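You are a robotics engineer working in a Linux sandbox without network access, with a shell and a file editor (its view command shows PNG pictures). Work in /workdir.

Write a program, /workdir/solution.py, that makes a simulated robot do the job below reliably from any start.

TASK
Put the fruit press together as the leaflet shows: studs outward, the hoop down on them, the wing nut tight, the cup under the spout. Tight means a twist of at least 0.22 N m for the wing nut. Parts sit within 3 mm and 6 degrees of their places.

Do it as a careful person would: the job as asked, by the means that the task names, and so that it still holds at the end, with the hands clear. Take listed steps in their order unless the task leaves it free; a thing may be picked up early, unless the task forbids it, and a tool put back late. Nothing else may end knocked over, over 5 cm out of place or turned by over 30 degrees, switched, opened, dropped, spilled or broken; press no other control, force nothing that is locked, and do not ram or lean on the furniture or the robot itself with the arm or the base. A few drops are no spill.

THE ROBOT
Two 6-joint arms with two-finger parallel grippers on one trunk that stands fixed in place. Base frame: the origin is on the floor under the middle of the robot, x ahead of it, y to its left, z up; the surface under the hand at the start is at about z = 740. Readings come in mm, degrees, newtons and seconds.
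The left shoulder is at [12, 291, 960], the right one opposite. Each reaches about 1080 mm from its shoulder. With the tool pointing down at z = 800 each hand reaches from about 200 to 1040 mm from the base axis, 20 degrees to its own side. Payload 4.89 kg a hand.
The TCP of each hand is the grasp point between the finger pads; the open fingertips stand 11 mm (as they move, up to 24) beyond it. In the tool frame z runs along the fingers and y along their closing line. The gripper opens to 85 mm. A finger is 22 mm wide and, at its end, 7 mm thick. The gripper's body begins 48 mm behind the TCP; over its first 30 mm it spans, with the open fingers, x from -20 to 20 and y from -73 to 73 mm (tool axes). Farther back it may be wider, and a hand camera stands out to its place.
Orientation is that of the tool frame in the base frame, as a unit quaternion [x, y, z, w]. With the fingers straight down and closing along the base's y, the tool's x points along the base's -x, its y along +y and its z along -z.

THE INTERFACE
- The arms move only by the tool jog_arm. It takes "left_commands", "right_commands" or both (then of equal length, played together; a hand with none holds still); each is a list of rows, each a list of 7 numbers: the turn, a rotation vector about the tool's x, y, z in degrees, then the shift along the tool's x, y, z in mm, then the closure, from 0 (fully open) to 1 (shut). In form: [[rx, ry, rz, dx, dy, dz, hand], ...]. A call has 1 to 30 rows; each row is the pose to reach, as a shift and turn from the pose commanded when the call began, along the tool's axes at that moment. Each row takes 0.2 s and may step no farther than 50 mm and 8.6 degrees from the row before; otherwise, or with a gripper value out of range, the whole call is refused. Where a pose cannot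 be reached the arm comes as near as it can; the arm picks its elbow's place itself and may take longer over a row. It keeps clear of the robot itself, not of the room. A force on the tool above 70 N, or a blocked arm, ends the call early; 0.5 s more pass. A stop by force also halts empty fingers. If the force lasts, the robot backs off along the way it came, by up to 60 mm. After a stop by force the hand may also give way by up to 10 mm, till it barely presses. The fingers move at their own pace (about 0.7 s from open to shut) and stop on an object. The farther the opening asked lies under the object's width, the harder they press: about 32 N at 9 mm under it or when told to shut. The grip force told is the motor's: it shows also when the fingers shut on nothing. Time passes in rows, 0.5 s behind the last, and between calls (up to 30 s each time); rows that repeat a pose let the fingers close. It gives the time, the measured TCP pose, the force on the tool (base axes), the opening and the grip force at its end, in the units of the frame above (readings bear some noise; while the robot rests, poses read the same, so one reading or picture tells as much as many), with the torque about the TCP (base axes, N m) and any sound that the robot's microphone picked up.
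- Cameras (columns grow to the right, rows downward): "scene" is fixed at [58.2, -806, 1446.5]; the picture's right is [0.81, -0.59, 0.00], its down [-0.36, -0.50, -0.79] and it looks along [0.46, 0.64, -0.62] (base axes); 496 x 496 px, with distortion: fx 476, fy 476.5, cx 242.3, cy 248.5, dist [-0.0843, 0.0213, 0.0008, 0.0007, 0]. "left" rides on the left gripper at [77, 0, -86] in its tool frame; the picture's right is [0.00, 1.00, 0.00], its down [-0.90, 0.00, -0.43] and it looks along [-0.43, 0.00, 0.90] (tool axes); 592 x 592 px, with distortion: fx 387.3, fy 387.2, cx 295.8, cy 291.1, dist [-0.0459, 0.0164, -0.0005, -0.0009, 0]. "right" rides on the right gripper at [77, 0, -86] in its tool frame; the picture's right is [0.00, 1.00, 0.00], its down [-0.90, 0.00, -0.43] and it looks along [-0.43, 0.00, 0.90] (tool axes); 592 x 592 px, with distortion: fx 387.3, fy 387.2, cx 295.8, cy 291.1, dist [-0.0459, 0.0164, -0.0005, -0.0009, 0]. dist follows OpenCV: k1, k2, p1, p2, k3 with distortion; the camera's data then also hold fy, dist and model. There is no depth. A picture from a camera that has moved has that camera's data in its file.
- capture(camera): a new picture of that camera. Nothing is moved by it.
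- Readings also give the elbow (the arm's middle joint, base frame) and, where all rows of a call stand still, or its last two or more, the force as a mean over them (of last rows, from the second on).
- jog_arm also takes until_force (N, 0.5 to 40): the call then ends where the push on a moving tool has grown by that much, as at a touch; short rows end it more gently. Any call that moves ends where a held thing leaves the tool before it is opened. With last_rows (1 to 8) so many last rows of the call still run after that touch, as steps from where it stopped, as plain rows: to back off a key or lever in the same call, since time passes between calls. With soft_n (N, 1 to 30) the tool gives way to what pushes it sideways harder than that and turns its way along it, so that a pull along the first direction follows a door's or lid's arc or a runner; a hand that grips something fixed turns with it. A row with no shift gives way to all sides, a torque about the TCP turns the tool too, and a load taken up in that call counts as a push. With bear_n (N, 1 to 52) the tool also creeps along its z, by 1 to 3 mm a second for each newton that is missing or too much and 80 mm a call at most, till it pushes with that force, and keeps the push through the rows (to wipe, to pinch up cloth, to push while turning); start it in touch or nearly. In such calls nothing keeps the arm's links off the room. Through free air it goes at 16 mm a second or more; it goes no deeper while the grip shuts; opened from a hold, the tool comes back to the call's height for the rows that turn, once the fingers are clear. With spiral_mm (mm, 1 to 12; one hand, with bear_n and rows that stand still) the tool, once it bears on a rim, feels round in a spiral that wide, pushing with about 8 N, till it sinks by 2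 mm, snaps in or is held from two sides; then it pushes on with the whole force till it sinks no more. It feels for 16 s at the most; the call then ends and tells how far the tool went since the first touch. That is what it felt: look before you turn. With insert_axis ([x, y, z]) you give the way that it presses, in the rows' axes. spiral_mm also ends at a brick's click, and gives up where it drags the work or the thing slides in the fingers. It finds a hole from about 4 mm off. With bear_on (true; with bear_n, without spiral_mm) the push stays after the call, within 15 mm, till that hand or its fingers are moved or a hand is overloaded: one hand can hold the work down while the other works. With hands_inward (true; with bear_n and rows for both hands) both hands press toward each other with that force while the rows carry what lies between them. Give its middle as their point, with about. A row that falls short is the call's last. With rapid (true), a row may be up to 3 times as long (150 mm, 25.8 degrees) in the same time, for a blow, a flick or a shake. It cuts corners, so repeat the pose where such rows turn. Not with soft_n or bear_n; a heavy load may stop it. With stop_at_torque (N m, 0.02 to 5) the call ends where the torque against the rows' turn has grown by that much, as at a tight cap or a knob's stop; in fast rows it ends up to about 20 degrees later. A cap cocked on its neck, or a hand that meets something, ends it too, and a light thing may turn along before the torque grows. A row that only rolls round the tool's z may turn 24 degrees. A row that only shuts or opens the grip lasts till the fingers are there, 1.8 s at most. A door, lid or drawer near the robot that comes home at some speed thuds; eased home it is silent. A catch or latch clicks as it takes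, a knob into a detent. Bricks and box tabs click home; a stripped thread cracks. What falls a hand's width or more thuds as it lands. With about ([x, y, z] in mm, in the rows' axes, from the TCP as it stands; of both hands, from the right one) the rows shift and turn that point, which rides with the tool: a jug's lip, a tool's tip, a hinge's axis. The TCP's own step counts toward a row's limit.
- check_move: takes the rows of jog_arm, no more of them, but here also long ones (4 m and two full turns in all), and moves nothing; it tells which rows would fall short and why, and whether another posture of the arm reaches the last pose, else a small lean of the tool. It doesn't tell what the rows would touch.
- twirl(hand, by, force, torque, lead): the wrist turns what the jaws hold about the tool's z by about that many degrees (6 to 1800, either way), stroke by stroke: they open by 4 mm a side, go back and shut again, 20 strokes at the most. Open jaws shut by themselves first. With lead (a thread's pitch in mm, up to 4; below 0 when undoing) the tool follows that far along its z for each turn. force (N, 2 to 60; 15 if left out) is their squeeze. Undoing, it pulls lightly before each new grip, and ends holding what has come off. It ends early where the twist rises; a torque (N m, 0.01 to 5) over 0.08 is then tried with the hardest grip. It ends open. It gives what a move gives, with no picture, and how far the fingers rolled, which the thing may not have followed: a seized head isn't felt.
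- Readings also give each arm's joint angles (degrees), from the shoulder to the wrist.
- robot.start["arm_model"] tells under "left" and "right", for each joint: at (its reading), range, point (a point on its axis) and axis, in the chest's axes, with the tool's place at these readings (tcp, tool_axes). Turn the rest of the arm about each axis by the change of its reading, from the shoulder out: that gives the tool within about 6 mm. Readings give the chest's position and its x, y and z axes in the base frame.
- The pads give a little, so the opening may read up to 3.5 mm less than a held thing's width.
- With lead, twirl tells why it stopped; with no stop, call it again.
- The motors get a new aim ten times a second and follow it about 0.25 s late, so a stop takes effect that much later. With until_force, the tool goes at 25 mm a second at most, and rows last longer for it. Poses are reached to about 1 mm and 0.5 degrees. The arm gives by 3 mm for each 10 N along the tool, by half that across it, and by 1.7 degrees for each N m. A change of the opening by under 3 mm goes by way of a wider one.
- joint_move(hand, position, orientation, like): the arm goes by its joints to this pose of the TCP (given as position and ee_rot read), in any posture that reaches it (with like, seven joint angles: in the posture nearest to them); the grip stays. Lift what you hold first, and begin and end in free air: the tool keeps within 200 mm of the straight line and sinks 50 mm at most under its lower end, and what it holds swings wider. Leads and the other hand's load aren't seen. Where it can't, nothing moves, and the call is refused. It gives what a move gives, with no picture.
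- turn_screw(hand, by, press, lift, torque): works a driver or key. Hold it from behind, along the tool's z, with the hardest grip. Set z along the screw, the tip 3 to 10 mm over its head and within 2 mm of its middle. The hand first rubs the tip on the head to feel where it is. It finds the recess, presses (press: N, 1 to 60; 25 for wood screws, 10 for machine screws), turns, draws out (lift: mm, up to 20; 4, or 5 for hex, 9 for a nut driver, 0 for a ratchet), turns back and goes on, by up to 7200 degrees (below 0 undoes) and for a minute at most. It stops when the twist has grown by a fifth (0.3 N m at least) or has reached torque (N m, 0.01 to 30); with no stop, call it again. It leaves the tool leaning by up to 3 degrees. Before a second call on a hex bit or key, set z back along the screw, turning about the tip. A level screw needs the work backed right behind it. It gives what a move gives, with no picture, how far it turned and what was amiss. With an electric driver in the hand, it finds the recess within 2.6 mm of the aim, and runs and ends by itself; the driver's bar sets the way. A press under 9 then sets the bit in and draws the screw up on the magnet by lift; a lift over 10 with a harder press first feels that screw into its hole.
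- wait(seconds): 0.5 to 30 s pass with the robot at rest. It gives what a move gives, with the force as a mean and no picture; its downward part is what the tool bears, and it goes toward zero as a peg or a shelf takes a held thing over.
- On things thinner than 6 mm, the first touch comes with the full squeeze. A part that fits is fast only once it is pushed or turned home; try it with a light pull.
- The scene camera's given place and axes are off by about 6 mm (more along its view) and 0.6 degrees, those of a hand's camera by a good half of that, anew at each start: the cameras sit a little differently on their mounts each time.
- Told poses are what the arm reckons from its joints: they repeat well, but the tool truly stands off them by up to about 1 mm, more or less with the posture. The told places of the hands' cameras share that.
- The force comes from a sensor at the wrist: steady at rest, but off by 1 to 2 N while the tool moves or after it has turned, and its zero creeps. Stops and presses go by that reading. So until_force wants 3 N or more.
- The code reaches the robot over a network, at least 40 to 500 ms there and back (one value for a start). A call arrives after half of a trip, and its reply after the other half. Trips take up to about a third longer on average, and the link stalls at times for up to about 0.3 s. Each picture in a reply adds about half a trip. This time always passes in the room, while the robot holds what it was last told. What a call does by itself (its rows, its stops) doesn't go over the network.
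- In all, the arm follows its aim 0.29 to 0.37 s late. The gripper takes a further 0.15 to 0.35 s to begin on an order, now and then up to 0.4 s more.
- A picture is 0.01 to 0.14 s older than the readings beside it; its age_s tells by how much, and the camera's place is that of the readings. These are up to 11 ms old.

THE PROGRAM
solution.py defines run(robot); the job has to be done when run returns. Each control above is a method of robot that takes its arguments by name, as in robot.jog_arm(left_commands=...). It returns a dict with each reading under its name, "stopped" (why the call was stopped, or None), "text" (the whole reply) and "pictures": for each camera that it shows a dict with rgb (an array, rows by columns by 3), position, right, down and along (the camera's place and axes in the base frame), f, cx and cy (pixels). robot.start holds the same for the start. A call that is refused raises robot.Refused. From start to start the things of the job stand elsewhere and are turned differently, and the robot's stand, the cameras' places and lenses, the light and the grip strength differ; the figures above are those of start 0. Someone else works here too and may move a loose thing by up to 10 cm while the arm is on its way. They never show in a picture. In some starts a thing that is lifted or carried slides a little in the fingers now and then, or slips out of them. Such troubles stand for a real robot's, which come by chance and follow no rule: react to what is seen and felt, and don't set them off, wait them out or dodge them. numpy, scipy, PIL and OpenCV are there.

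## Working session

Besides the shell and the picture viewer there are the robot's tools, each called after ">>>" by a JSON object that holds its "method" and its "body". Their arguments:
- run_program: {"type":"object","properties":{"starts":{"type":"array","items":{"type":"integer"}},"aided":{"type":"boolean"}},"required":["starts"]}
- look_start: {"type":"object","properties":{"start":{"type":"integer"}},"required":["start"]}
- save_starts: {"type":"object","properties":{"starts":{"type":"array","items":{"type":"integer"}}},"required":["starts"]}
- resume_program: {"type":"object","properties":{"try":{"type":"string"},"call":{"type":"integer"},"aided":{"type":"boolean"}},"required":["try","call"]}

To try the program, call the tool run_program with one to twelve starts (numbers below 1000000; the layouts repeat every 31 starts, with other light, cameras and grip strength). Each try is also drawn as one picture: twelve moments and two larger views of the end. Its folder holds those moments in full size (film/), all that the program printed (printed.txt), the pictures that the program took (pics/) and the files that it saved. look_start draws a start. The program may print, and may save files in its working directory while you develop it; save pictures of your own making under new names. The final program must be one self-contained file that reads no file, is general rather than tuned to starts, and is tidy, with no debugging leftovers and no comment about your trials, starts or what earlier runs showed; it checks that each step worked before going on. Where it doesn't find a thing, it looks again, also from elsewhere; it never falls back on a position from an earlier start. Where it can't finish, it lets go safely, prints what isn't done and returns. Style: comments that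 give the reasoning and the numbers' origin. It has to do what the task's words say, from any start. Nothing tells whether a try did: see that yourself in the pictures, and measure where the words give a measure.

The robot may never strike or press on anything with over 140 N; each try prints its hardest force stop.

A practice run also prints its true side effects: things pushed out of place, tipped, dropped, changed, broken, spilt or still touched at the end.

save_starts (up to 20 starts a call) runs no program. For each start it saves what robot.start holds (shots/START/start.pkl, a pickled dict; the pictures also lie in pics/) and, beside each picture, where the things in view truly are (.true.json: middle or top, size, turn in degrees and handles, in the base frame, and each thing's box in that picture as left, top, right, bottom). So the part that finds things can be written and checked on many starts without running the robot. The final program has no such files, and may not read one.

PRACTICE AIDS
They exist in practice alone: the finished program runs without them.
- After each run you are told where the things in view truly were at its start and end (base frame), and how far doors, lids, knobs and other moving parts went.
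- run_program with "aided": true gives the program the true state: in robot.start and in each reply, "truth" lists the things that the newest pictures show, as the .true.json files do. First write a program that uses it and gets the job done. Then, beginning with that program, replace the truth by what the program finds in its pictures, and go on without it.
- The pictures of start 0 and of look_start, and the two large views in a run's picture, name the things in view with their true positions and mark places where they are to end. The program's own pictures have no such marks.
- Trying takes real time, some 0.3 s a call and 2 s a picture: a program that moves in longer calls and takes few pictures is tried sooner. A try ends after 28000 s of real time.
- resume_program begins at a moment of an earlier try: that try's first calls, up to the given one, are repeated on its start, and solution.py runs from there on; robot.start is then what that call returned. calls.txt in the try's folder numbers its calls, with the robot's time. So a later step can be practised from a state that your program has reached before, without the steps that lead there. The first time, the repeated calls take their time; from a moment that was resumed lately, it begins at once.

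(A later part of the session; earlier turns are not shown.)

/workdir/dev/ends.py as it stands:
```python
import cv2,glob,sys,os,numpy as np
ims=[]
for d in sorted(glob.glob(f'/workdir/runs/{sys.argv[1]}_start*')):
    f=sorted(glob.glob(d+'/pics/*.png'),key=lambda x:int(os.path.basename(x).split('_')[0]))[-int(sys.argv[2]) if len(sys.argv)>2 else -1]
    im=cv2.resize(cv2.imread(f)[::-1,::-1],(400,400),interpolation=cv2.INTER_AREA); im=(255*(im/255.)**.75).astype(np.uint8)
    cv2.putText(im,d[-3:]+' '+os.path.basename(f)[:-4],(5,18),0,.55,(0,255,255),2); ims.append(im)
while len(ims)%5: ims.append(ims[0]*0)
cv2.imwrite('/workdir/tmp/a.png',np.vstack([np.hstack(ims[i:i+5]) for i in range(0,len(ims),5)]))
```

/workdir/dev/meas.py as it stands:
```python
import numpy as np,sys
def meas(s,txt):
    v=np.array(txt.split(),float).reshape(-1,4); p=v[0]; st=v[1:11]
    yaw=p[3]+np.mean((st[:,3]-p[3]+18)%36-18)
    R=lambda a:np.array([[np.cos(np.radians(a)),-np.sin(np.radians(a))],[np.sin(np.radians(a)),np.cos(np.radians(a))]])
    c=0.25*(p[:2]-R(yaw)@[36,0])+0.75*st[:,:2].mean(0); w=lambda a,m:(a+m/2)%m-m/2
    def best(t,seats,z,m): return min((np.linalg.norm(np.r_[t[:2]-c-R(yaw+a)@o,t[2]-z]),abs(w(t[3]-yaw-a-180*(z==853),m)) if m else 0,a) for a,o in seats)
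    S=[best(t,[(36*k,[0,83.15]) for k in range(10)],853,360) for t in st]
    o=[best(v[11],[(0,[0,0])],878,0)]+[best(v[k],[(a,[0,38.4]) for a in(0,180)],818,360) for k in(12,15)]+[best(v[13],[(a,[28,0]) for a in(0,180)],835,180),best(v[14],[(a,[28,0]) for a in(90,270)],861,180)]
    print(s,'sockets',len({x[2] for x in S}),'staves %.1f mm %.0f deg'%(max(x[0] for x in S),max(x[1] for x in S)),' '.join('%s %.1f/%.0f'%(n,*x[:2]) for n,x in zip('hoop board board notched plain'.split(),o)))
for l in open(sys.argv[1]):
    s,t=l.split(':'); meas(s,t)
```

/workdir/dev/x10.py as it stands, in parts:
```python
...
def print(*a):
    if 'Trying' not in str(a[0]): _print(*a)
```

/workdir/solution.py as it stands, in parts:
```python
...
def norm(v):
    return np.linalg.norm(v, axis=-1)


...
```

>>> {"method": "run_program", "body": {"starts": [266,267,268,269,270,271,272,273,274,275], "aided": false}}

```text
start 266: the program ran to its end; ended at 1239 s after 606 calls; force stops 0; side effects: none; picture: runs/055_start266/film.png
truly, at the start (base frame, mm): press base middle [520.0, 194.0, 825.0], turned -90.0 degrees; basket stave middle [279.0, 587.0, 789.0], turned -30.0 degrees; basket stave middle [359.0, 760.0, 789.0], turned 9.0 degrees; basket stave middle [329.0, 705.0, 789.0], turned 116.0 degrees; basket stave middle [362.0, 346.0, 789.0], turned -150.0 degrees; basket stave middle [308.0, 360.0, 789.0], turned 156.0 degrees; basket stave middle [479.0, 703.0, 789.0], turned 137.0 degrees; basket stave middle [588.0, 663.0, 789.0], turned 90.0 degrees; basket stave middle [633.0, 399.0, 789.0], turned -107.0 degrees; basket stave middle [491.0, 413.0, 789.0], turned 128.0 degrees; basket stave middle [447.0, 482.0, 789.0], turned 106.0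 degrees; iron hoop middle [676.0, 529.0, 748.0], turned 179.0 degrees; half round board middle [339.0, -133.0, 754.0], turned -102.0 degrees; notched block middle [618.0, -7.0, 757.0], turned -78.0 degrees; plain block middle [525.0, -96.0, 757.0], turned 179.0 degrees; half round board middle [461.0, -117.0, 754.0], turned 87.0 degrees
truly, at the end (base frame, mm): press base middle [520.0, 194.0, 825.0], turned -90.0 degrees; basket stave middle [453.0, 278.0, 853.0], turned -126.0 degrees; basket stave middle [494.0, 151.0, 853.0], turned -18.0 degrees; basket stave middle [437.0, 230.0, 853.0], turned -90.0 degrees; basket stave middle [453.0, 181.0, 853.0], turned -54.0 degrees; basket stave middle [588.0, 279.0, 853.0], turned 126.0 degrees; basket stave middle [495.0, 309.0, 853.0], turned -162.0 degrees; basket stave middle [588.0, 181.0, 853.0], turned 54.0 degrees; basket stave middle [546.0, 310.0, 853.0], turned 162.0 degrees; basket stave middle [603.0, 230.0, 853.0], turned 90.0 degrees; basket stave middle [546.0, 151.0, 853.0], turned 18.0 degrees; iron hoop middle [521.0, 230.0, 878.0], turned 3.0 degrees; half round board middle [559.0, 230.0, 818.0], turned -90.0 degrees; notched block middle [519.0, 257.0, 835.0], turned -90.0 degrees; plain block middle [548.0, 231.0, 861.0], turned -178.0 degrees; half round board middle [483.0, 229.0, 818.0], turned 90.0 degrees
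The press is put together; its wing nut holds 0.31 N m.

start 267: the program ran to its end; ended at 1311 s after 581 calls; force stops 0; side effects: none; picture: runs/055_start267/film.png
truly, at the start (base frame, mm): press base middle [736.0, 147.0, 825.0], turned -88.0 degrees; basket stave middle [481.0, 413.0, 789.0], turned 28.0 degrees; basket stave middle [790.0, 356.0, 789.0], turned 16.0 degrees; basket stave middle [647.0, 640.0, 789.0], turned -130.0 degrees; basket stave middle [494.0, 513.0, 789.0], turned -62.0 degrees; basket stave middle [574.0, 637.0, 789.0], turned 76.0 degrees; basket stave middle [734.0, 377.0, 789.0], turned -75.0 degrees; basket stave middle [659.0, 361.0, 789.0], turned 148.0 degrees; basket stave middle [558.0, 364.0, 766.0], turned 0.0 degrees; basket stave middle [612.0, 711.0, 789.0], turned 166.0 degrees; basket stave middle [482.0, 172.0, 789.0], turned -26.0 degrees; iron hoop middle [814.0, 576.0, 748.0], turned 162.0 degrees; half round board middle [519.0, -154.0, 754.0], turned -81.0 degrees; notched block middle [666.0, -63.0, 757.0], turned 96.0 degrees; plain block middle [832.0, -147.0, 757.0], turned -99.0 degrees; half round board middle [630.0, -183.0, 754.0], turned -81.0 degrees
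truly, at the end (base frame, mm): press base middle [736.0, 147.0, 825.0], turned -88.0 degrees; basket stave middle [712.0, 103.0, 853.0], turned -16.0 degrees; basket stave middle [669.0, 132.0, 853.0], turned -52.0 degrees; basket stave middle [800.0, 235.0, 853.0], turned 128.0 degrees; basket stave middle [763.0, 105.0, 853.0], turned 20.0 degrees; basket stave middle [804.0, 137.0, 853.0], turned 56.0 degrees; basket stave middle [758.0, 264.0, 853.0], turned 164.0 degrees; basket stave middle [706.0, 262.0, 853.0], turned -161.0 degrees; basket stave middle [651.0, 180.0, 853.0], turned -88.0 degrees; basket stave middle [818.0, 186.0, 853.0], turned 92.0 degrees; basket stave middle [666.0, 230.0, 853.0], turned -124.0 degrees; iron hoop middle [735.0, 184.0, 878.0], turned 60.0 degrees; half round board middle [772.0, 185.0, 818.0], turned -88.0 degrees; notched block middle [736.0, 156.0, 835.0], turned 92.0 degrees; plain block middle [707.0, 182.0, 861.0], turned 2.0 degrees; half round board middle [697.0, 183.0, 818.0], turned 92.0 degrees
The press is put together; its wing nut holds 0.36 N m.

start 268: the program ran to its end; ended at 1225 s after 560 calls; force stops 0; side effects: none; picture: runs/055_start268/film.png
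truly, at the start (base frame, mm): press base middle [520.0, -6.0, 825.0], turned -90.0 degrees; basket stave middle [374.0, 564.0, 789.0], turned -73.0 degrees; basket stave middle [354.0, 427.0, 799.0], turned -83.0 degrees; basket stave middle [330.0, 524.0, 789.0], turned -121.0 degrees; basket stave middle [294.0, 250.0, 789.0], turned 83.0 degrees; basket stave middle [278.0, 313.0, 789.0], turned 65.0 degrees; basket stave middle [281.0, 379.0, 789.0], turned -34.0 degrees; basket stave middle [620.0, 431.0, 789.0], turned -150.0 degrees; basket stave middle [456.0, 480.0, 789.0], turned 46.0 degrees; basket stave middle [385.0, 265.0, 799.0], turned -90.0 degrees; basket stave middle [318.0, 172.0, 789.0], turned -171.0 degrees; iron hoop middle [525.0, 274.0, 748.0], turned -7.0 degrees; half round board middle [331.0, -324.0, 754.0], turned -98.0 degrees; notched block middle [525.0, -222.0, 757.0], turned -139.0 degrees; plain block middle [553.0, -344.0, 757.0], turned -14.0 degrees; half round board middle [426.0, -313.0, 754.0], turned -93.0 degrees
truly, at the end (base frame, mm): press base middle [520.0, -6.0, 825.0], turned -90.0 degrees; basket stave middle [546.0, 109.0, 853.0], turned 162.0 degrees; basket stave middle [494.0, -50.0, 853.0], turned -18.0 degrees; basket stave middle [588.0, 79.0, 853.0], turned 126.0 degrees; basket stave middle [494.0, 109.0, 853.0], turned -162.0 degrees; basket stave middle [436.0, 29.0, 853.0], turned -89.0 degrees; basket stave middle [452.0, 79.0, 853.0], turned -126.0 degrees; basket stave middle [603.0, 30.0, 853.0], turned 90.0 degrees; basket stave middle [588.0, -19.0, 853.0], turned 54.0 degrees; basket stave middle [546.0, -49.0, 853.0], turned 17.0 degrees; basket stave middle [453.0, -19.0, 853.0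], turned -54.0 degrees; iron hoop middle [520.0, 30.0, 878.0], turned -25.0 degrees; half round board middle [482.0, 30.0, 818.0], turned 91.0 degrees; notched block middle [519.0, 58.0, 835.0], turned -89.0 degrees; plain block middle [493.0, 28.0, 861.0], turned 1.0 degrees; half round board middle [558.0, 31.0, 818.0], turned -89.0 degrees
Trying again: the fingers missed the half-round board.
The press is put together; its wing nut holds 0.33 N m.

start 269: the program ran to its end; ended at 1501 s after 704 calls; force stops 0; side effects: none; picture: runs/055_start269/film.png
truly, at the start (base frame, mm): press base middle [626.0, -118.0, 825.0], turned -91.0 degrees; basket stave middle [416.0, 383.0, 789.0], turned -89.0 degrees; basket stave middle [401.0, 51.0, 789.0], turned -179.0 degrees; basket stave middle [563.0, 393.0, 789.0], turned 16.0 degrees; basket stave middle [757.0, 369.0, 789.0], turned -70.0 degrees; basket stave middle [390.0, 266.0, 789.0], turned 118.0 degrees; basket stave middle [462.0, 418.0, 789.0], turned 5.0 degrees; basket stave middle [582.0, 86.0, 789.0], turned 76.0 degrees; basket stave middle [402.0, 447.0, 789.0], turned 104.0 degrees; basket stave middle [536.0, 89.0, 789.0], turned 112.0 degrees; basket stave middle [664.0, 94.0, 789.0], turned -108.0 degrees; iron hoop middle [657.0, 219.0, 748.0], turned -91.0 degrees; half round board middle [422.0, -456.0, 754.0], turned 69.0 degrees; notched block middle [769.0, -360.0, 757.0], turned -161.0 degrees; plain block middle [545.0, -393.0, 757.0], turned 25.0 degrees; half round board middle [564.0, -563.0, 754.0], turned -102.0 degrees
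truly, at the end (base frame, mm): press base middle [627.0, -118.0, 825.0], turned -91.0 degrees; basket stave middle [654.0, -3.0, 853.0], turned 161.0 degrees; basket stave middle [602.0, -2.0, 853.0], turned -163.0 degrees; basket stave middle [544.0, -80.0, 853.0], turned -90.0 degrees; basket stave middle [695.0, -33.0, 853.0], turned 125.0 degrees; basket stave middle [559.0, -129.0, 853.0], turned -55.0 degrees; basket stave middle [560.0, -32.0, 853.0], turned -127.0 degrees; iron hoop middle [627.0, -82.0, 878.0], turned 168.0 degrees; half round board middle [588.0, -81.0, 818.0], turned 90.0 degrees; plain block middle [600.0, -82.0, 861.0], turned -179.0 degrees; half round board middle [665.0, -82.0, 818.0], turned -90.0 degrees; notched block middle [626.0, -54.0, 835.0], turned -90.0 degrees; plain block middle [655.0, -82.0, 861.0], turned 1.0 degrees; pressure plate middle [627.0, -81.0, 887.0], turned -87.0 degrees; juice cup middle [625.0, -235.0, 773.0], turned 149.0 degrees; wing nut middle [627.0, -82.0, 910.0], turned -56.0 degrees
Trying again: the right arm stopped short: stopped in row 1 (right hand): the held thing left the tool; the commanded pose is now the measured one.
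Trying again: the right arm stopped short: stopped in row 9 (right hand): the force on the tool changed by as much as was asked; the commanded pose now lies on the row's line, as far along as the tool got.
Trying again: the left arm stopped short: stopped in row 17 (left hand): the held thing left the tool; the commanded pose is now the measured one.
Trying again: the left arm stopped short: stopped in row 12 (left hand): the held thing left the tool; the commanded pose is now the measured one.
Trying again: the right arm stopped short: stopped in row 8 (right hand): the held thing left the tool; the commanded pose is now the measured one.
The press is put together; its wing nut holds 0.38 N m.

start 270: the program ran to its end; ended at 1205 s after 543 calls; force stops 0; side effects: none; picture: runs/055_start270/film.png
truly, at the start (base frame, mm): press base middle [586.0, 49.0, 825.0], turned -91.0 degrees; basket stave middle [338.0, 389.0, 789.0], turned 105.0 degrees; basket stave middle [402.0, 196.0, 789.0], turned 151.0 degrees; basket stave middle [340.0, 248.0, 789.0], turned -97.0 degrees; basket stave middle [654.0, 238.0, 789.0], turned -41.0 degrees; basket stave middle [359.0, 13.0, 789.0], turned -61.0 degrees; basket stave middle [328.0, 480.0, 789.0], turned -35.0 degrees; basket stave middle [514.0, 505.0, 789.0], turned 154.0 degrees; basket stave middle [503.0, 558.0, 789.0], turned 40.0 degrees; basket stave middle [451.0, 521.0, 789.0], turned -26.0 degrees; basket stave middle [340.0, 325.0, 789.0], turned 107.0 degrees; iron hoop middle [595.0, 365.0, 748.0], turned -90.0 degrees; half round board middle [369.0, -238.0, 754.0], turned -86.0 degrees; notched block middle [679.0, -204.0, 757.0], turned -69.0 degrees; plain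 block middle [678.0, -285.0, 757.0], turned 107.0 degrees; half round board middle [538.0, -281.0, 754.0], turned -87.0 degrees
truly, at the end (base frame, mm): press base middle [586.0, 49.0, 825.0], turned -91.0 degrees; basket stave middle [519.0, 37.0, 853.0], turned -55.0 degrees; basket stave middle [520.0, 135.0, 853.0], turned -127.0 degrees; basket stave middle [613.0, 164.0, 853.0], turned 161.0 degrees; basket stave middle [612.0, 6.0, 853.0], turned 17.0 degrees; basket stave middle [503.0, 85.0, 853.0], turned -90.0 degrees; basket stave middle [560.0, 6.0, 853.0], turned -19.0 degrees; basket stave middle [670.0, 85.0, 853.0], turned 89.0 degrees; basket stave middle [653.0, 36.0, 853.0], turned 54.0 degrees; basket stave middle [654.0, 133.0, 853.0], turned 126.0 degrees; basket stave middle [561.0, 165.0, 853.0], turned -163.0 degrees; iron hoop middle [586.0, 86.0, 878.0], turned 71.0 degrees; half round board middle [549.0, 85.0, 818.0], turned 90.0 degrees; notched block middle [587.0, 57.0, 835.0], turned -90.0 degrees; plain block middle [559.0, 84.0, 861.0], turned -179.0 degrees; half round board middle [624.0, 85.0, 818.0], turned -90.0 degrees
The press is put together; its wing nut holds 0.44 N m.

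start 271: the program ran to its end; ended at 1289 s after 613 calls; force stops 0; side effects: none; picture: runs/055_start271/film.png
truly, at the start (base frame, mm): press base middle [770.0, -56.0, 825.0], turned -90.0 degrees; basket stave middle [731.0, 476.0, 789.0], turned 79.0 degrees; basket stave middle [601.0, 152.0, 799.0], turned -76.0 degrees; basket stave middle [816.0, 143.0, 789.0], turned -95.0 degrees; basket stave middle [715.0, 320.0, 789.0], turned -49.0 degrees; basket stave middle [559.0, -25.0, 789.0], turned -66.0 degrees; basket stave middle [738.0, 215.0, 789.0], turned 47.0 degrees; basket stave middle [528.0, 333.0, 789.0], turned 14.0 degrees; basket stave middle [703.0, 156.0, 789.0], turned -116.0 degrees; basket stave middle [955.0, 51.0, 789.0], turned -173.0 degrees; basket stave middle [647.0, 454.0, 789.0], turned -38.0 degrees; iron hoop middle [973.0, 298.0, 748.0], turned -162.0 degrees; half round board middle [604.0, -319.0, 754.0], turned 3.0 degrees; notched block middle [857.0, -306.0, 757.0], turned -110.0 degrees; plain block middle [853.0, -423.0, 757.0], turned -13.0 degrees; half round board middle [682.0, -511.0, 754.0], turned -66.0 degrees
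truly, at the end (base frame, mm): press base middle [770.0, -56.0, 825.0], turned -90.0 degrees; basket stave middle [853.0, -20.0, 853.0], turned 90.0 degrees; basket stave middle [703.0, -69.0, 853.0], turned -54.0 degrees; basket stave middle [703.0, 28.0, 853.0], turned -126.0 degrees; basket stave middle [796.0, 59.0, 853.0], turned 162.0 degrees; basket stave middle [838.0, -69.0, 853.0], turned 54.0 degrees; basket stave middle [744.0, -100.0, 853.0], turned -18.0 degrees; basket stave middle [838.0, 29.0, 853.0], turned 126.0 degrees; basket stave middle [744.0, 59.0, 853.0], turned -162.0 degrees; basket stave middle [687.0, -21.0, 853.0], turned -90.0 degrees; basket stave middle [796.0, -99.0, 853.0], turned 18.0 degrees; iron hoop middle [770.0, -20.0, 878.0], turned -75.0 degrees; half round board middle [731.0, -20.0, 818.0], turned 90.0 degrees; notched block middle [771.0, -48.0, 835.0], turned -90.0 degrees; plain block middle [798.0, -20.0, 861.0], turned 2.0 degrees; half round board middle [807.0, -20.0, 818.0], turned -90.0 degrees
Trying again: the fingers missed the half-round board.
Trying again: the left arm stopped short: stopped in row 15 (left hand): the held thing left the tool; the commanded pose is now the measured one.
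The press is put together; its wing nut holds 0.33 N m.

start 272: the program ran to its end; ended at 1575 s after 663 calls; force stops 0; side effects: none; picture: runs/055_start272/film.png
truly, at the start (base frame, mm): press base middle [720.0, 194.0, 825.0], turned -90.0 degrees; basket stave middle [514.0, 684.0, 789.0], turned 85.0 degrees; basket stave middle [631.0, 656.0, 756.0], turned 105.0 degrees; basket stave middle [558.0, 517.0, 799.0], turned -140.0 degrees; basket stave middle [611.0, 387.0, 789.0], turned -127.0 degrees; basket stave middle [674.0, 744.0, 789.0], turned -98.0 degrees; basket stave middle [701.0, 644.0, 789.0], turned -105.0 degrees; basket stave middle [637.0, 578.0, 789.0], turned -90.0 degrees; basket stave middle [753.0, 374.0, 789.0], turned -3.0 degrees; basket stave middle [488.0, 554.0, 789.0], turned -105.0 degrees; basket stave middle [477.0, 447.0, 789.0], turned -72.0 degrees; iron hoop middle [794.0, 511.0, 748.0], turned -94.0 degrees; half round board middle [527.0, -258.0, 754.0], turned 112.0 degrees; notched block middle [651.0, -44.0, 757.0], turned -109.0 degrees; plain block middle [852.0, -133.0, 757.0], turned -34.0 degrees; half round board middle [638.0, -177.0, 754.0], turned -86.0 degrees
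truly, at the end (base frame, mm): press base middle [720.0, 194.0, 825.0], turned -90.0 degrees; basket stave middle [787.0, 182.0, 853.0], turned 54.0 degrees; basket stave middle [653.0, 279.0, 853.0], turned -126.0 degrees; basket stave middle [694.0, 309.0, 853.0], turned -162.0 degrees; basket stave middle [652.0, 181.0, 853.0], turned -54.0 degrees; basket stave middle [746.0, 310.0, 853.0], turned 162.0 degrees; basket stave middle [695.0, 150.0, 853.0], turned -18.0 degrees; basket stave middle [746.0, 151.0, 853.0], turned 18.0 degrees; basket stave middle [637.0, 229.0, 853.0], turned -90.0 degrees; basket stave middle [787.0, 279.0, 853.0], turned 126.0 degrees; basket stave middle [803.0, 230.0, 853.0], turned 90.0 degrees; iron hoop middle [720.0, 230.0, 878.0], turned -98.0 degrees; half round board middle [682.0, 230.0, 818.0], turned 91.0 degrees; notched block middle [719.0, 258.0, 835.0], turned -89.0 degrees; plain block middle [692.0, 229.0, 861.0], turned 2.0 degrees; half round board middle [758.0, 232.0, 818.0], turned -89.0 degrees
Trying again: the left arm stopped short: stopped in row 8 (left hand): the held thing left the tool; the commanded pose is now the measured one.
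Trying again: the notched block is not where it was.
The press is put together; its wing nut holds 0.42 N m.

start 273: the program ran to its end; ended at 1136 s after 551 calls; force stops 0; side effects: none; picture: runs/055_start273/film.png
truly, at the start (base frame, mm): press base middle [770.0, -56.0, 825.0], turned -90.0 degrees; basket stave middle [773.0, 476.0, 789.0], turned 92.0 degrees; basket stave middle [567.0, 412.0, 789.0], turned -7.0 degrees; basket stave middle [671.0, 342.0, 789.0], turned -70.0 degrees; basket stave middle [523.0, 306.0, 789.0], turned -96.0 degrees; basket stave middle [695.0, 144.0, 789.0], turned 161.0 degrees; basket stave middle [719.0, 450.0, 789.0], turned 167.0 degrees; basket stave middle [765.0, 149.0, 789.0], turned 171.0 degrees; basket stave middle [582.0, 487.0, 789.0], turned -112.0 degrees; basket stave middle [829.0, 140.0, 789.0], turned -121.0 degrees; basket stave middle [531.0, 161.0, 789.0], turned 119.0 degrees; iron hoop middle [803.0, 282.0, 748.0], turned -99.0 degrees; half round board middle [571.0, -358.0, 754.0], turned -98.0 degrees; notched block middle [818.0, -292.0, 757.0], turned 84.0 degrees; plain block middle [827.0, -361.0, 757.0], turned -97.0 degrees; half round board middle [663.0, -391.0, 754.0], turned -88.0 degrees
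truly, at the end (base frame, mm): press base middle [770.0, -56.0, 825.0], turned -90.0 degrees; basket stave middle [838.0, 29.0, 853.0], turned 126.0 degrees; basket stave middle [853.0, -20.0, 853.0], turned 90.0 degrees; basket stave middle [744.0, 59.0, 853.0], turned -162.0 degrees; basket stave middle [745.0, -99.0, 853.0], turned -18.0 degrees; basket stave middle [703.0, 29.0, 853.0], turned -126.0 degrees; basket stave middle [795.0, -100.0, 853.0], turned 18.0 degrees; basket stave middle [687.0, -20.0, 853.0], turned -90.0 degrees; basket stave middle [796.0, 59.0, 853.0], turned 162.0 degrees; basket stave middle [702.0, -70.0, 853.0], turned -54.0 degrees; basket stave middle [837.0, -69.0, 853.0], turned 54.0 degrees; iron hoop middle [770.0, -21.0, 878.0], turned -82.0 degrees; half round board middle [732.0, -21.0, 818.0], turned 90.0 degrees; notched block middle [769.0, 7.0, 835.0], turned 90.0 degrees; plain block middle [743.0, -20.0, 861.0], turned 1.0 degrees; half round board middle [807.0, -22.0, 818.0], turned -90.0 degrees
The press is put together; its wing nut holds 0.35 N m.

start 274: the program ran to its end; ended at 1246 s after 579 calls; force stops 0; side effects: none; picture: runs/055_start274/film.png
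truly, at the start (base frame, mm): press base middle [470.0, 44.0, 825.0], turned -90.0 degrees; basket stave middle [264.0, 513.0, 789.0], turned 19.0 degrees; basket stave middle [456.0, 528.0, 789.0], turned 2.0 degrees; basket stave middle [316.0, 531.0, 789.0], turned 55.0 degrees; basket stave middle [374.0, 292.0, 789.0], turned 93.0 degrees; basket stave middle [443.0, 230.0, 789.0], turned 9.0 degrees; basket stave middle [498.0, 492.0, 789.0], turned 169.0 degrees; basket stave middle [405.0, 566.0, 789.0], turned -13.0 degrees; basket stave middle [526.0, 238.0, 789.0], turned 175.0 degrees; basket stave middle [247.0, 211.0, 789.0], turned -1.0 degrees; basket stave middle [315.0, 166.0, 752.0], turned 5.0 degrees; iron hoop middle [495.0, 365.0, 748.0], turned -90.0 degrees; half round board middle [319.0, -157.0, 754.0], turned 179.0 degrees; notched block middle [471.0, -174.0, 757.0], turned 76.0 degrees; plain block middle [600.0, -224.0, 757.0], turned -80.0 degrees; half round board middle [409.0, -400.0, 754.0], turned 162.0 degrees
truly, at the end (base frame, mm): press base middle [470.0, 44.0, 825.0], turned -90.0 degrees; basket stave middle [402.0, 129.0, 853.0], turned -126.0 degrees; basket stave middle [537.0, 31.0, 853.0], turned 53.0 degrees; basket stave middle [445.0, 1.0, 853.0], turned -18.0 degrees; basket stave middle [537.0, 128.0, 853.0], turned 126.0 degrees; basket stave middle [387.0, 80.0, 853.0], turned -90.0 degrees; basket stave middle [554.0, 80.0, 853.0], turned 90.0 degrees; basket stave middle [496.0, 1.0, 853.0], turned 18.0 degrees; basket stave middle [496.0, 159.0, 853.0], turned 162.0 degrees; basket stave middle [403.0, 31.0, 853.0], turned -54.0 degrees; basket stave middle [445.0, 159.0, 853.0], turned -162.0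 degrees; iron hoop middle [469.0, 80.0, 878.0], turned 51.0 degrees; half round board middle [431.0, 80.0, 818.0], turned 90.0 degrees; notched block middle [470.0, 107.0, 835.0], turned 90.0 degrees; plain block middle [443.0, 79.0, 861.0], turned 1.0 degrees; half round board middle [508.0, 79.0, 818.0], turned -90.0 degrees
Trying again: the half-round board is not where it was.
The press is put together; its wing nut holds 0.31 N m.

start 275: the program ran to its end; ended at 1722 s after 657 calls; force stops 0; side effects: none; picture: runs/055_start275/film.png
truly, at the start (base frame, mm): press base middle [751.0, 164.0, 825.0], turned -90.0 degrees; basket stave middle [492.0, 400.0, 789.0], turned 127.0 degrees; basket stave middle [681.0, 645.0, 789.0], turned 50.0 degrees; basket stave middle [481.0, 470.0, 789.0], turned 29.0 degrees; basket stave middle [527.0, 661.0, 789.0], turned -50.0 degrees; basket stave middle [814.0, 353.0, 789.0], turned 3.0 degrees; basket stave middle [651.0, 521.0, 789.0], turned -178.0 degrees; basket stave middle [751.0, 359.0, 789.0], turned -180.0 degrees; basket stave middle [644.0, 461.0, 789.0], turned -109.0 degrees; basket stave middle [608.0, 289.0, 747.0], turned 12.0 degrees; basket stave middle [528.0, 88.0, 789.0], turned -77.0 degrees; iron hoop middle [797.0, 484.0, 748.0], turned 7.0 degrees; half round board middle [534.0, -154.0, 754.0], turned 80.0 degrees; notched block middle [770.0, -96.0, 757.0], turned -105.0 degrees; plain block middle [752.0, -169.0, 757.0], turned -91.0 degrees; half round board middle [642.0, -151.0, 754.0], turned -96.0 degrees
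truly, at the end (base frame, mm): press base middle [751.0, 164.0, 825.0], turned -90.0 degrees; basket stave middle [725.0, 279.0, 853.0], turned -162.0 degrees; basket stave middle [819.0, 152.0, 853.0], turned 55.0 degrees; basket stave middle [777.0, 120.0, 853.0], turned 18.0 degrees; basket stave middle [834.0, 201.0, 853.0], turned 91.0 degrees; basket stave middle [725.0, 120.0, 853.0], turned -18.0 degrees; basket stave middle [818.0, 249.0, 853.0], turned 127.0 degrees; basket stave middle [683.0, 248.0, 853.0], turned -126.0 degrees; basket stave middle [776.0, 279.0, 853.0], turned 163.0 degrees; basket stave middle [668.0, 199.0, 853.0], turned -90.0 degrees; basket stave middle [683.0, 150.0, 853.0], turned -53.0 degrees; iron hoop middle [751.0, 199.0, 878.0], turned 153.0 degrees; half round board middle [712.0, 199.0, 818.0], turned 91.0 degrees; notched block middle [750.0, 228.0, 835.0], turned -89.0 degrees; plain block middle [779.0, 201.0, 861.0], turned -177.0 degrees; half round board middle [788.0, 201.0, 818.0], turned -89.0 degrees
Trying again: the left arm stopped short: stopped in row 3 (left hand): the force on the tool changed by as much as was asked; the commanded pose now lies on the row's line, as far along as the tool got.
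The press is put together; its wing nut holds 0.36 N m.
```

```bash
cd /workdir && cat > tmp/t055.txt <<'E'
266: 520 194 825 -90 453 278 853 -126 494 151 853 -18 437 230 853 -90 453 181 853 -54 588 279 853 126 495 309 853 -162 588 181 853 54 546 310 853 162 603 230 853 90 546 151 853 18 521 230 878 3 559 230 818 -90 519 257 835 -90 548 231 861 -178 483 229 818 90
267: 736 147 825 -88 712 103 853 -16 669 132 853 -52 800 235 853 128 763 105 853 20 804 137 853 56 758 264 853 164 706 262 853 -161 651 180 853 -88 818 186 853 92 666 230 853 -124 735 184 878 60 772 185 818 -88 736 156 835 92 707 182 861 2 697 183 818 92
268: 520 -6 825 -90 546 109 853 162 494 -50 853 -18 588 79 853 126 494 109 853 -162 436 29 853 -89 452 79 853 -126 603 30 853 90 588 -19 853 54 546 -49 853 17 453 -19 853 -54 520 30 878 -25 482 30 818 91 519 58 835 -89 493 28 861 1 558 31 818 -89
270: 586 49 825 -91 519 37 853 -55 520 135 853 -127 613 164 853 161 612 6 853 17 503 85 853 -90 560 6 853 -19 670 85 853 89 653 36 853 54 654 133 853 126 561 165 853 -163 586 86 878 71 549 85 818 90 587 57 835 -90 559 84 861 -179 624 85 818 -90
271: 770 -56 825 -90 853 -20 853 90 703 -69 853 -54 703 28 853 -126 796 59 853 162 838 -69 853 54 744 -100 853 -18 838 29 853 126 744 59 853 -162 687 -21 853 -90 796 -99 853 18 770 -20 878 -75 731 -20 818 90 771 -48 835 -90 798 -20 861 2 807 -20 818 -90
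272: 720 194 825 -90 787 182 853 54 653 279 853 -126 694 309 853 -162 652 181 853 -54 746 310 853 162 695 150 853 -18 746 151 853 18 637 229 853 -90 787 279 853 126 803 230 853 90 720 230 878 -98 682 230 818 91 719 258 835 -89 692 229 861 2 758 232 818 -89
273: 770 -56 825 -90 838 29 853 126 853 -20 853 90 744 59 853 -162 745 -99 853 -18 703 29 853 -126 795 -100 853 18 687 -20 853 -90 796 59 853 162 702 -70 853 -54 837 -69 853 54 770 -21 878 -82 732 -21 818 90 769 7 835 90 743 -20 861 1 807 -22 818 -90
274: 470 44 825 -90 402 129 853 -126 537 31 853 53 445 1 853 -18 537 128 853 126 387 80 853 -90 554 80 853 90 496 1 853 18 496 159 853 162 403 31 853 -54 445 159 853 -162 469 80 878 51 431 80 818 90 470 107 835 90 443 79 861 1 508 79 818 -90
275: 751 164 825 -90 725 279 853 -162 819 152 853 55 777 120 853 18 834 201 853 91 725 120 853 -18 818 249 853 127 683 248 853 -126 776 279 853 163 668 199 853 -90 683 150 853 -53 751 199 878 153 712 199 818 91 750 228 835 -89 779 201 861 -177 788 201 818 -89
E
python dev/meas.py tmp/t055.txt
python - <<'P'
import numpy as np
R=lambda a:np.array([[np.cos(np.radians(a)),-np.sin(np.radians(a))],[np.sin(np.radians(a)),np.cos(np.radians(a))]])
yaw=-90.8; c=np.array([627.2,-81.8])
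print('269 (press frame):',{n:(R(-yaw)@(np.array(p)-c)).round(1).tolist() for n,p in dict(hoop=(627,-82),b1=(588,-81),b2=(665,-82),no=(626,-54),p1=(600,-82),p2=(655,-82),plate=(627,-81),cup=(625,-235),nut=(627,-82)).items()},
 'staves',[round(min(np.linalg.norm(np.array(p)-c-R(yaw+36*k)@[0,83.15]) for k in range(10)),1) for p in ((654,-3),(602,-2),(544,-80),(695,-33),(559,-129),(560,-32))])
P
python dev/ends.py 055 1; cp tmp/a.png tmp/cups055.png; python dev/ends.py 055 4; cp tmp/a.png tmp/tops055.png; cmp solution.py tmp/final_055.py && echo "solution is final_055"; grep -n -i "open(\|truth\|pickle\|start [0-9]\|trial\|debug\|print(" solution.py; grep -n "^import\|^from" solution.py
```

```text
266 sockets 10 staves 0.9 mm 0 deg hoop 0.8/0 board 0.4/0 board 1.5/0 notched 1.6/0 plain 1.0/2
267 sockets 10 staves 0.8 mm 1 deg hoop 0.8/0 board 1.2/0 board 1.2/0 notched 0.8/0 plain 0.4/0
268 sockets 10 staves 1.2 mm 1 deg hoop 0.1/0 board 0.4/1 board 1.2/1 notched 1.0/1 plain 2.1/1
270 sockets 10 staves 1.2 mm 1 deg hoop 1.0/0 board 1.1/1 board 0.9/1 notched 0.9/1 plain 1.6/2
271 sockets 10 staves 0.8 mm 0 deg hoop 0.3/0 board 0.8/0 board 1.6/0 notched 0.9/0 plain 0.3/2
272 sockets 10 staves 1.2 mm 0 deg hoop 0.0/0 board 0.4/1 board 2.0/1 notched 1.0/1 plain 1.0/2
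273 sockets 10 staves 1.2 mm 0 deg hoop 0.9/0 board 0.9/0 board 2.3/0 notched 1.3/0 plain 1.0/1
274 sockets 10 staves 1.0 mm 1 deg hoop 1.2/0 board 0.8/0 board 1.0/0 notched 0.9/0 plain 1.3/1
275 sockets 10 staves 1.0 mm 0 deg hoop 0.8/0 board 0.6/0 board 1.5/0 notched 0.6/0 plain 1.0/2
269 (press frame): {'hoop': [0.2, -0.2], 'b1': [-0.3, -39.2], 'b2': [-0.3, 37.8], 'no': [-27.8, -1.6], 'p1': [0.6, -27.2], 'p2': [-0.2, 27.8], 'plate': [-0.8, -0.2], 'cup': [153.2, -0.1], 'nut': [0.2, -0.2]} staves [np.float64(0.1), np.float64(0.7), np.float64(0.6), np.float64(0.9), np.float64(0.8), np.float64(0.6)]
solution is final_055
652:    """The small motion that puts most samples on steps, by trial: descent gets caught on parallel edges."""
2208:                print(f"Trying again: {trouble}.")
2226:            print(f"Giving up: {trouble!r}.")
2228:    print("Not done: " + ", ".join(undone) if undone else f"The press is put together; its wing nut holds {job.torque:.2f} N m.")
15:import collections
16:import functools
17:import itertools
19:import cv2
20:import numpy as np
21:from scipy.optimize import least_squares
22:from scipy.spatial.transform import Rotation
```

View /workdir/tmp/cups055.png

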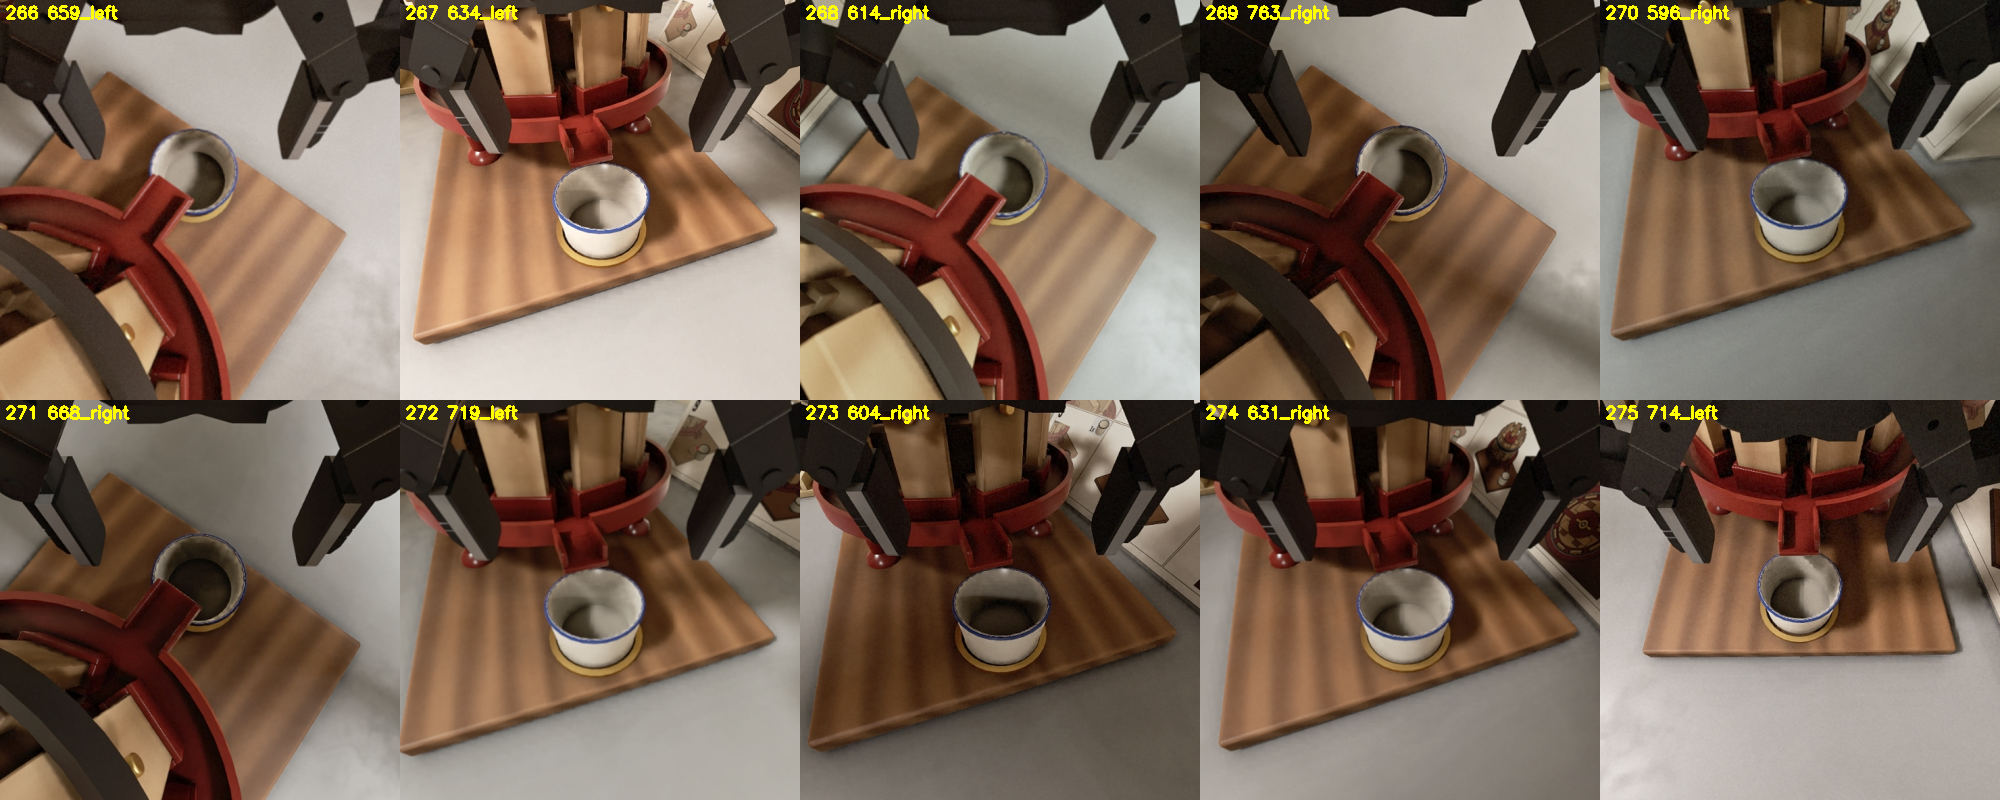

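View /workdir/tmp/tops055.png

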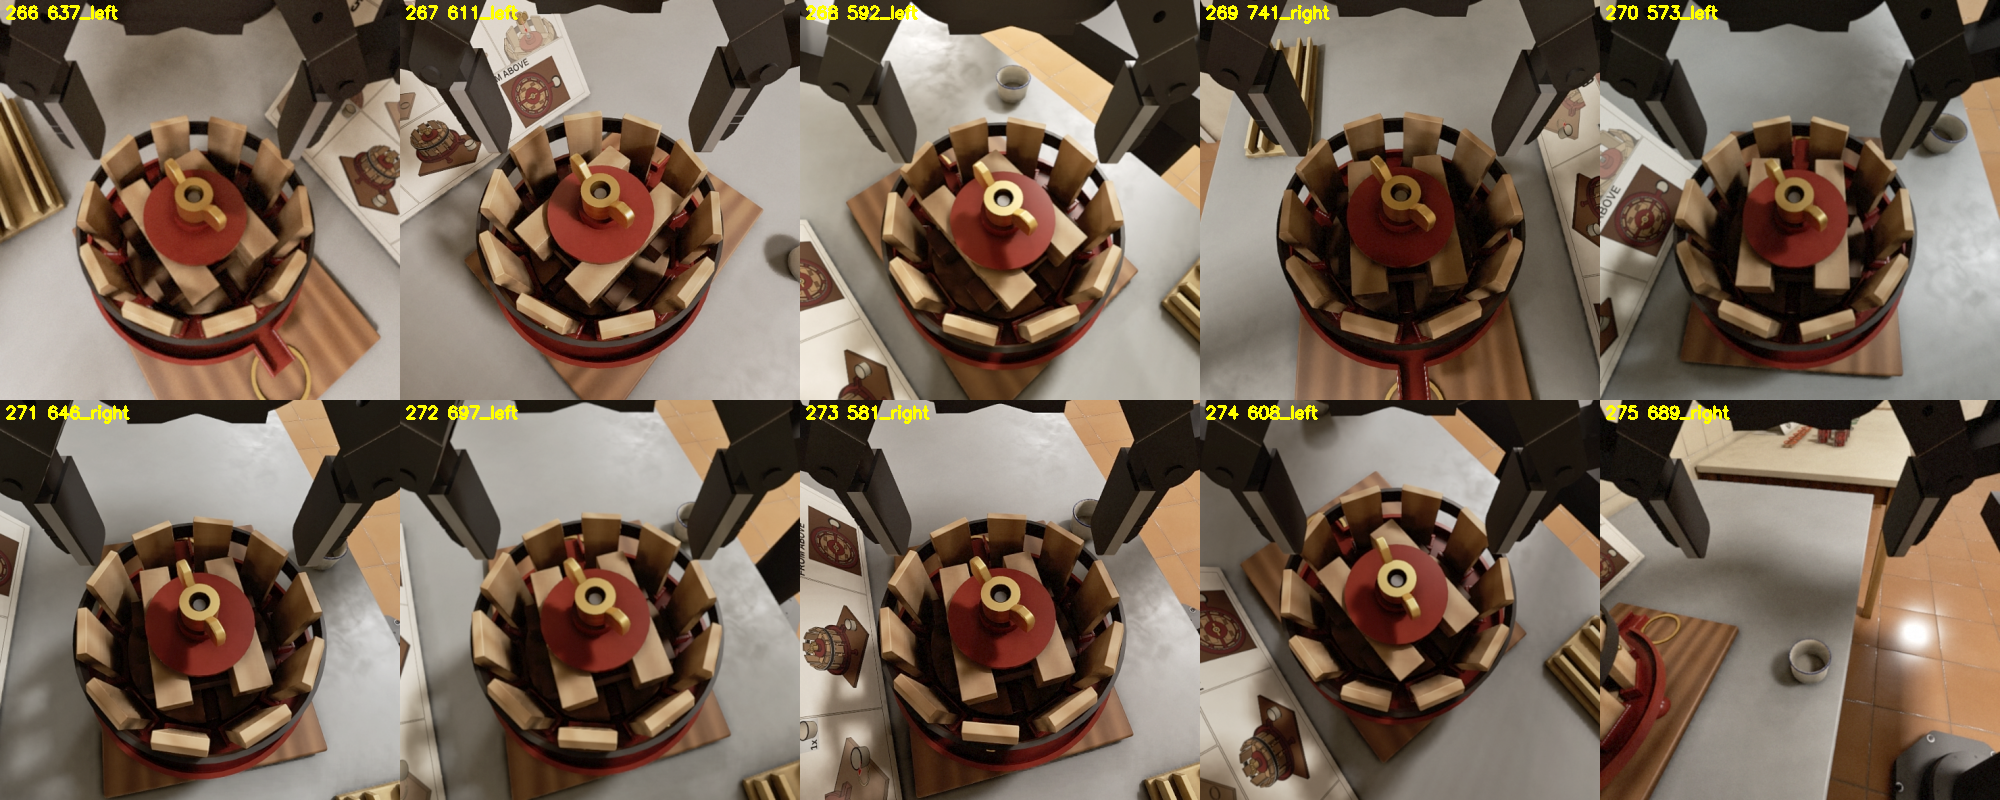

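View /workdir/runs/055_start269/film.png

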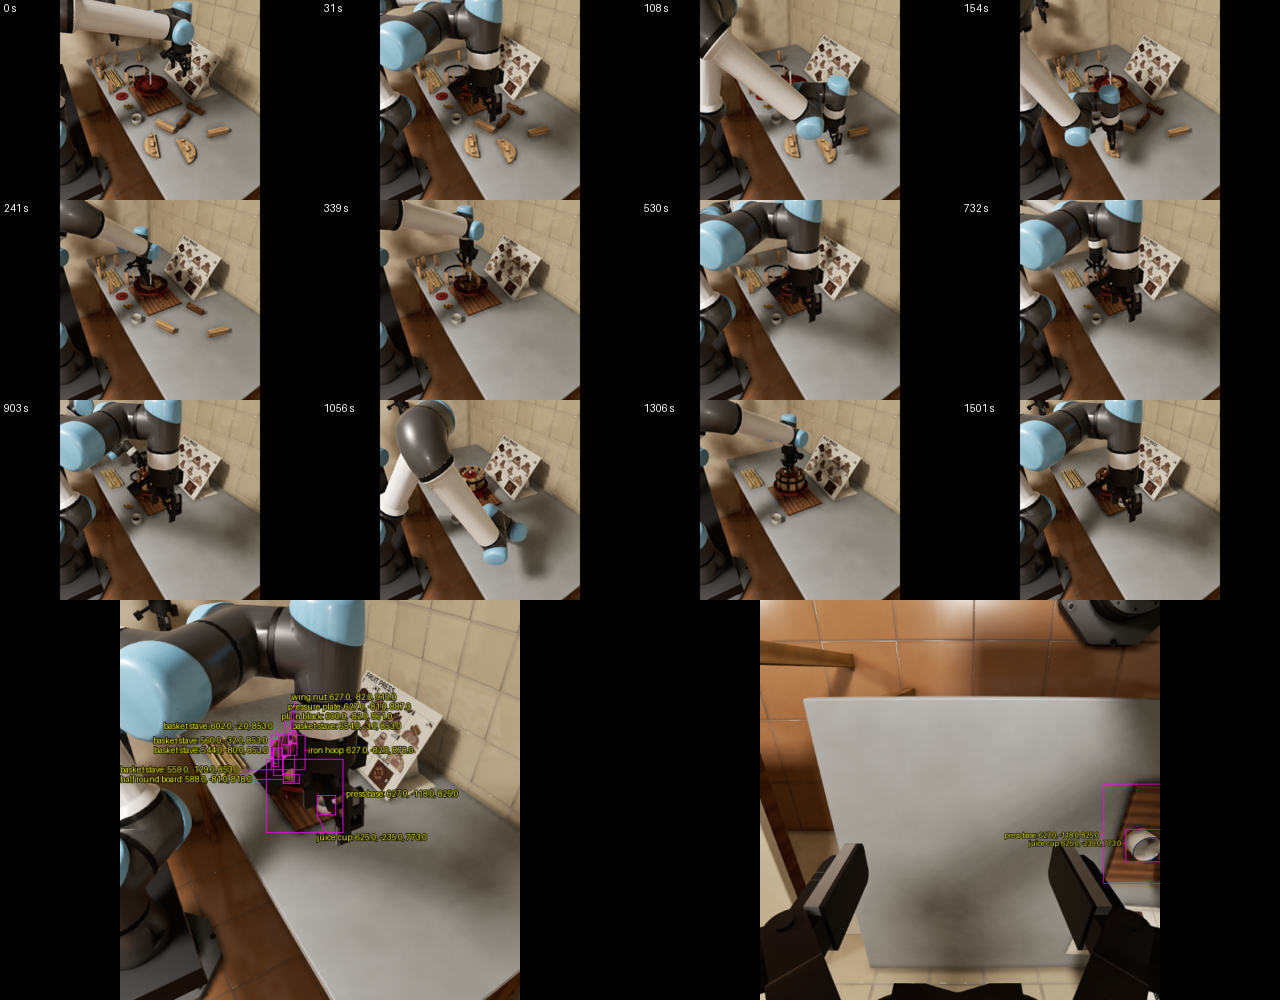

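```bash
cd /workdir && python - <<'P'
import cv2,numpy as np,glob,os
F=sorted(glob.glob('runs/055_start275/pics/*.png'),key=lambda f:int(os.path.basename(f).split('_')[0]))[-10:]
ims=[]
for f in F:
    im=cv2.resize(cv2.imread(f)[::-1,::-1],(400,400)); cv2.putText(im,os.path.basename(f),(5,20),0,0.6,(0,255,255),2); ims.append(im)
cv2.imwrite('tmp/s275.png',np.vstack([np.hstack(ims[:5]),np.hstack(ims[5:])]))
P
cmp solution.py tmp/final_055.py && echo final
```

```text
final
```

View /workdir/tmp/s275.png

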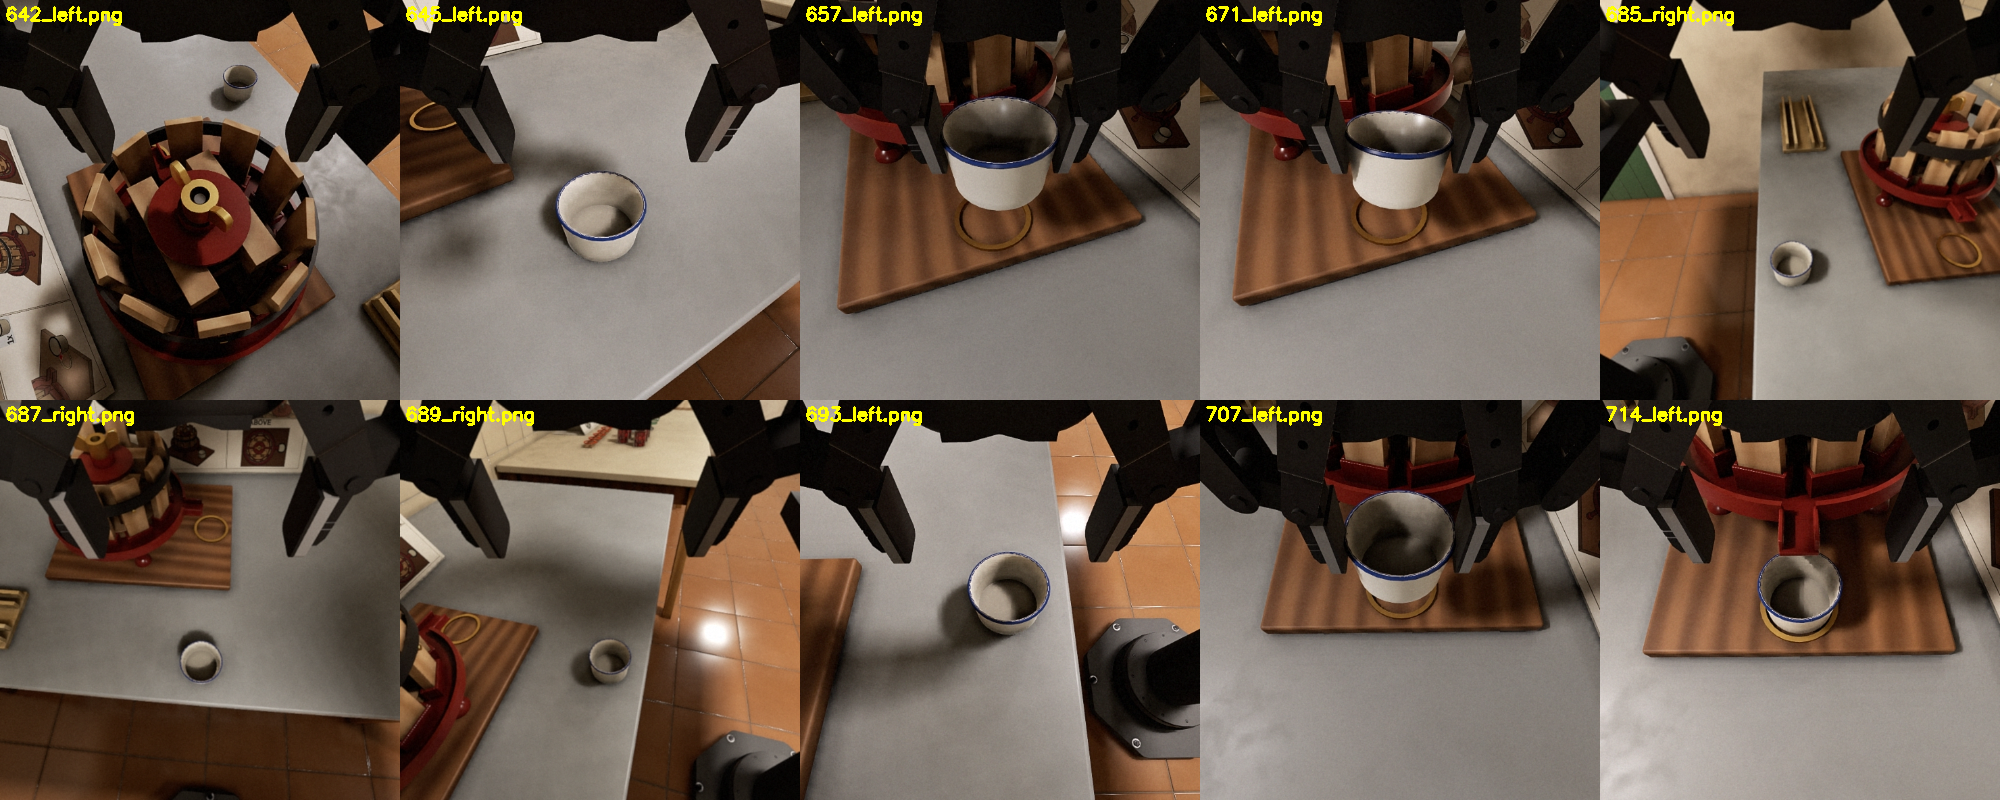

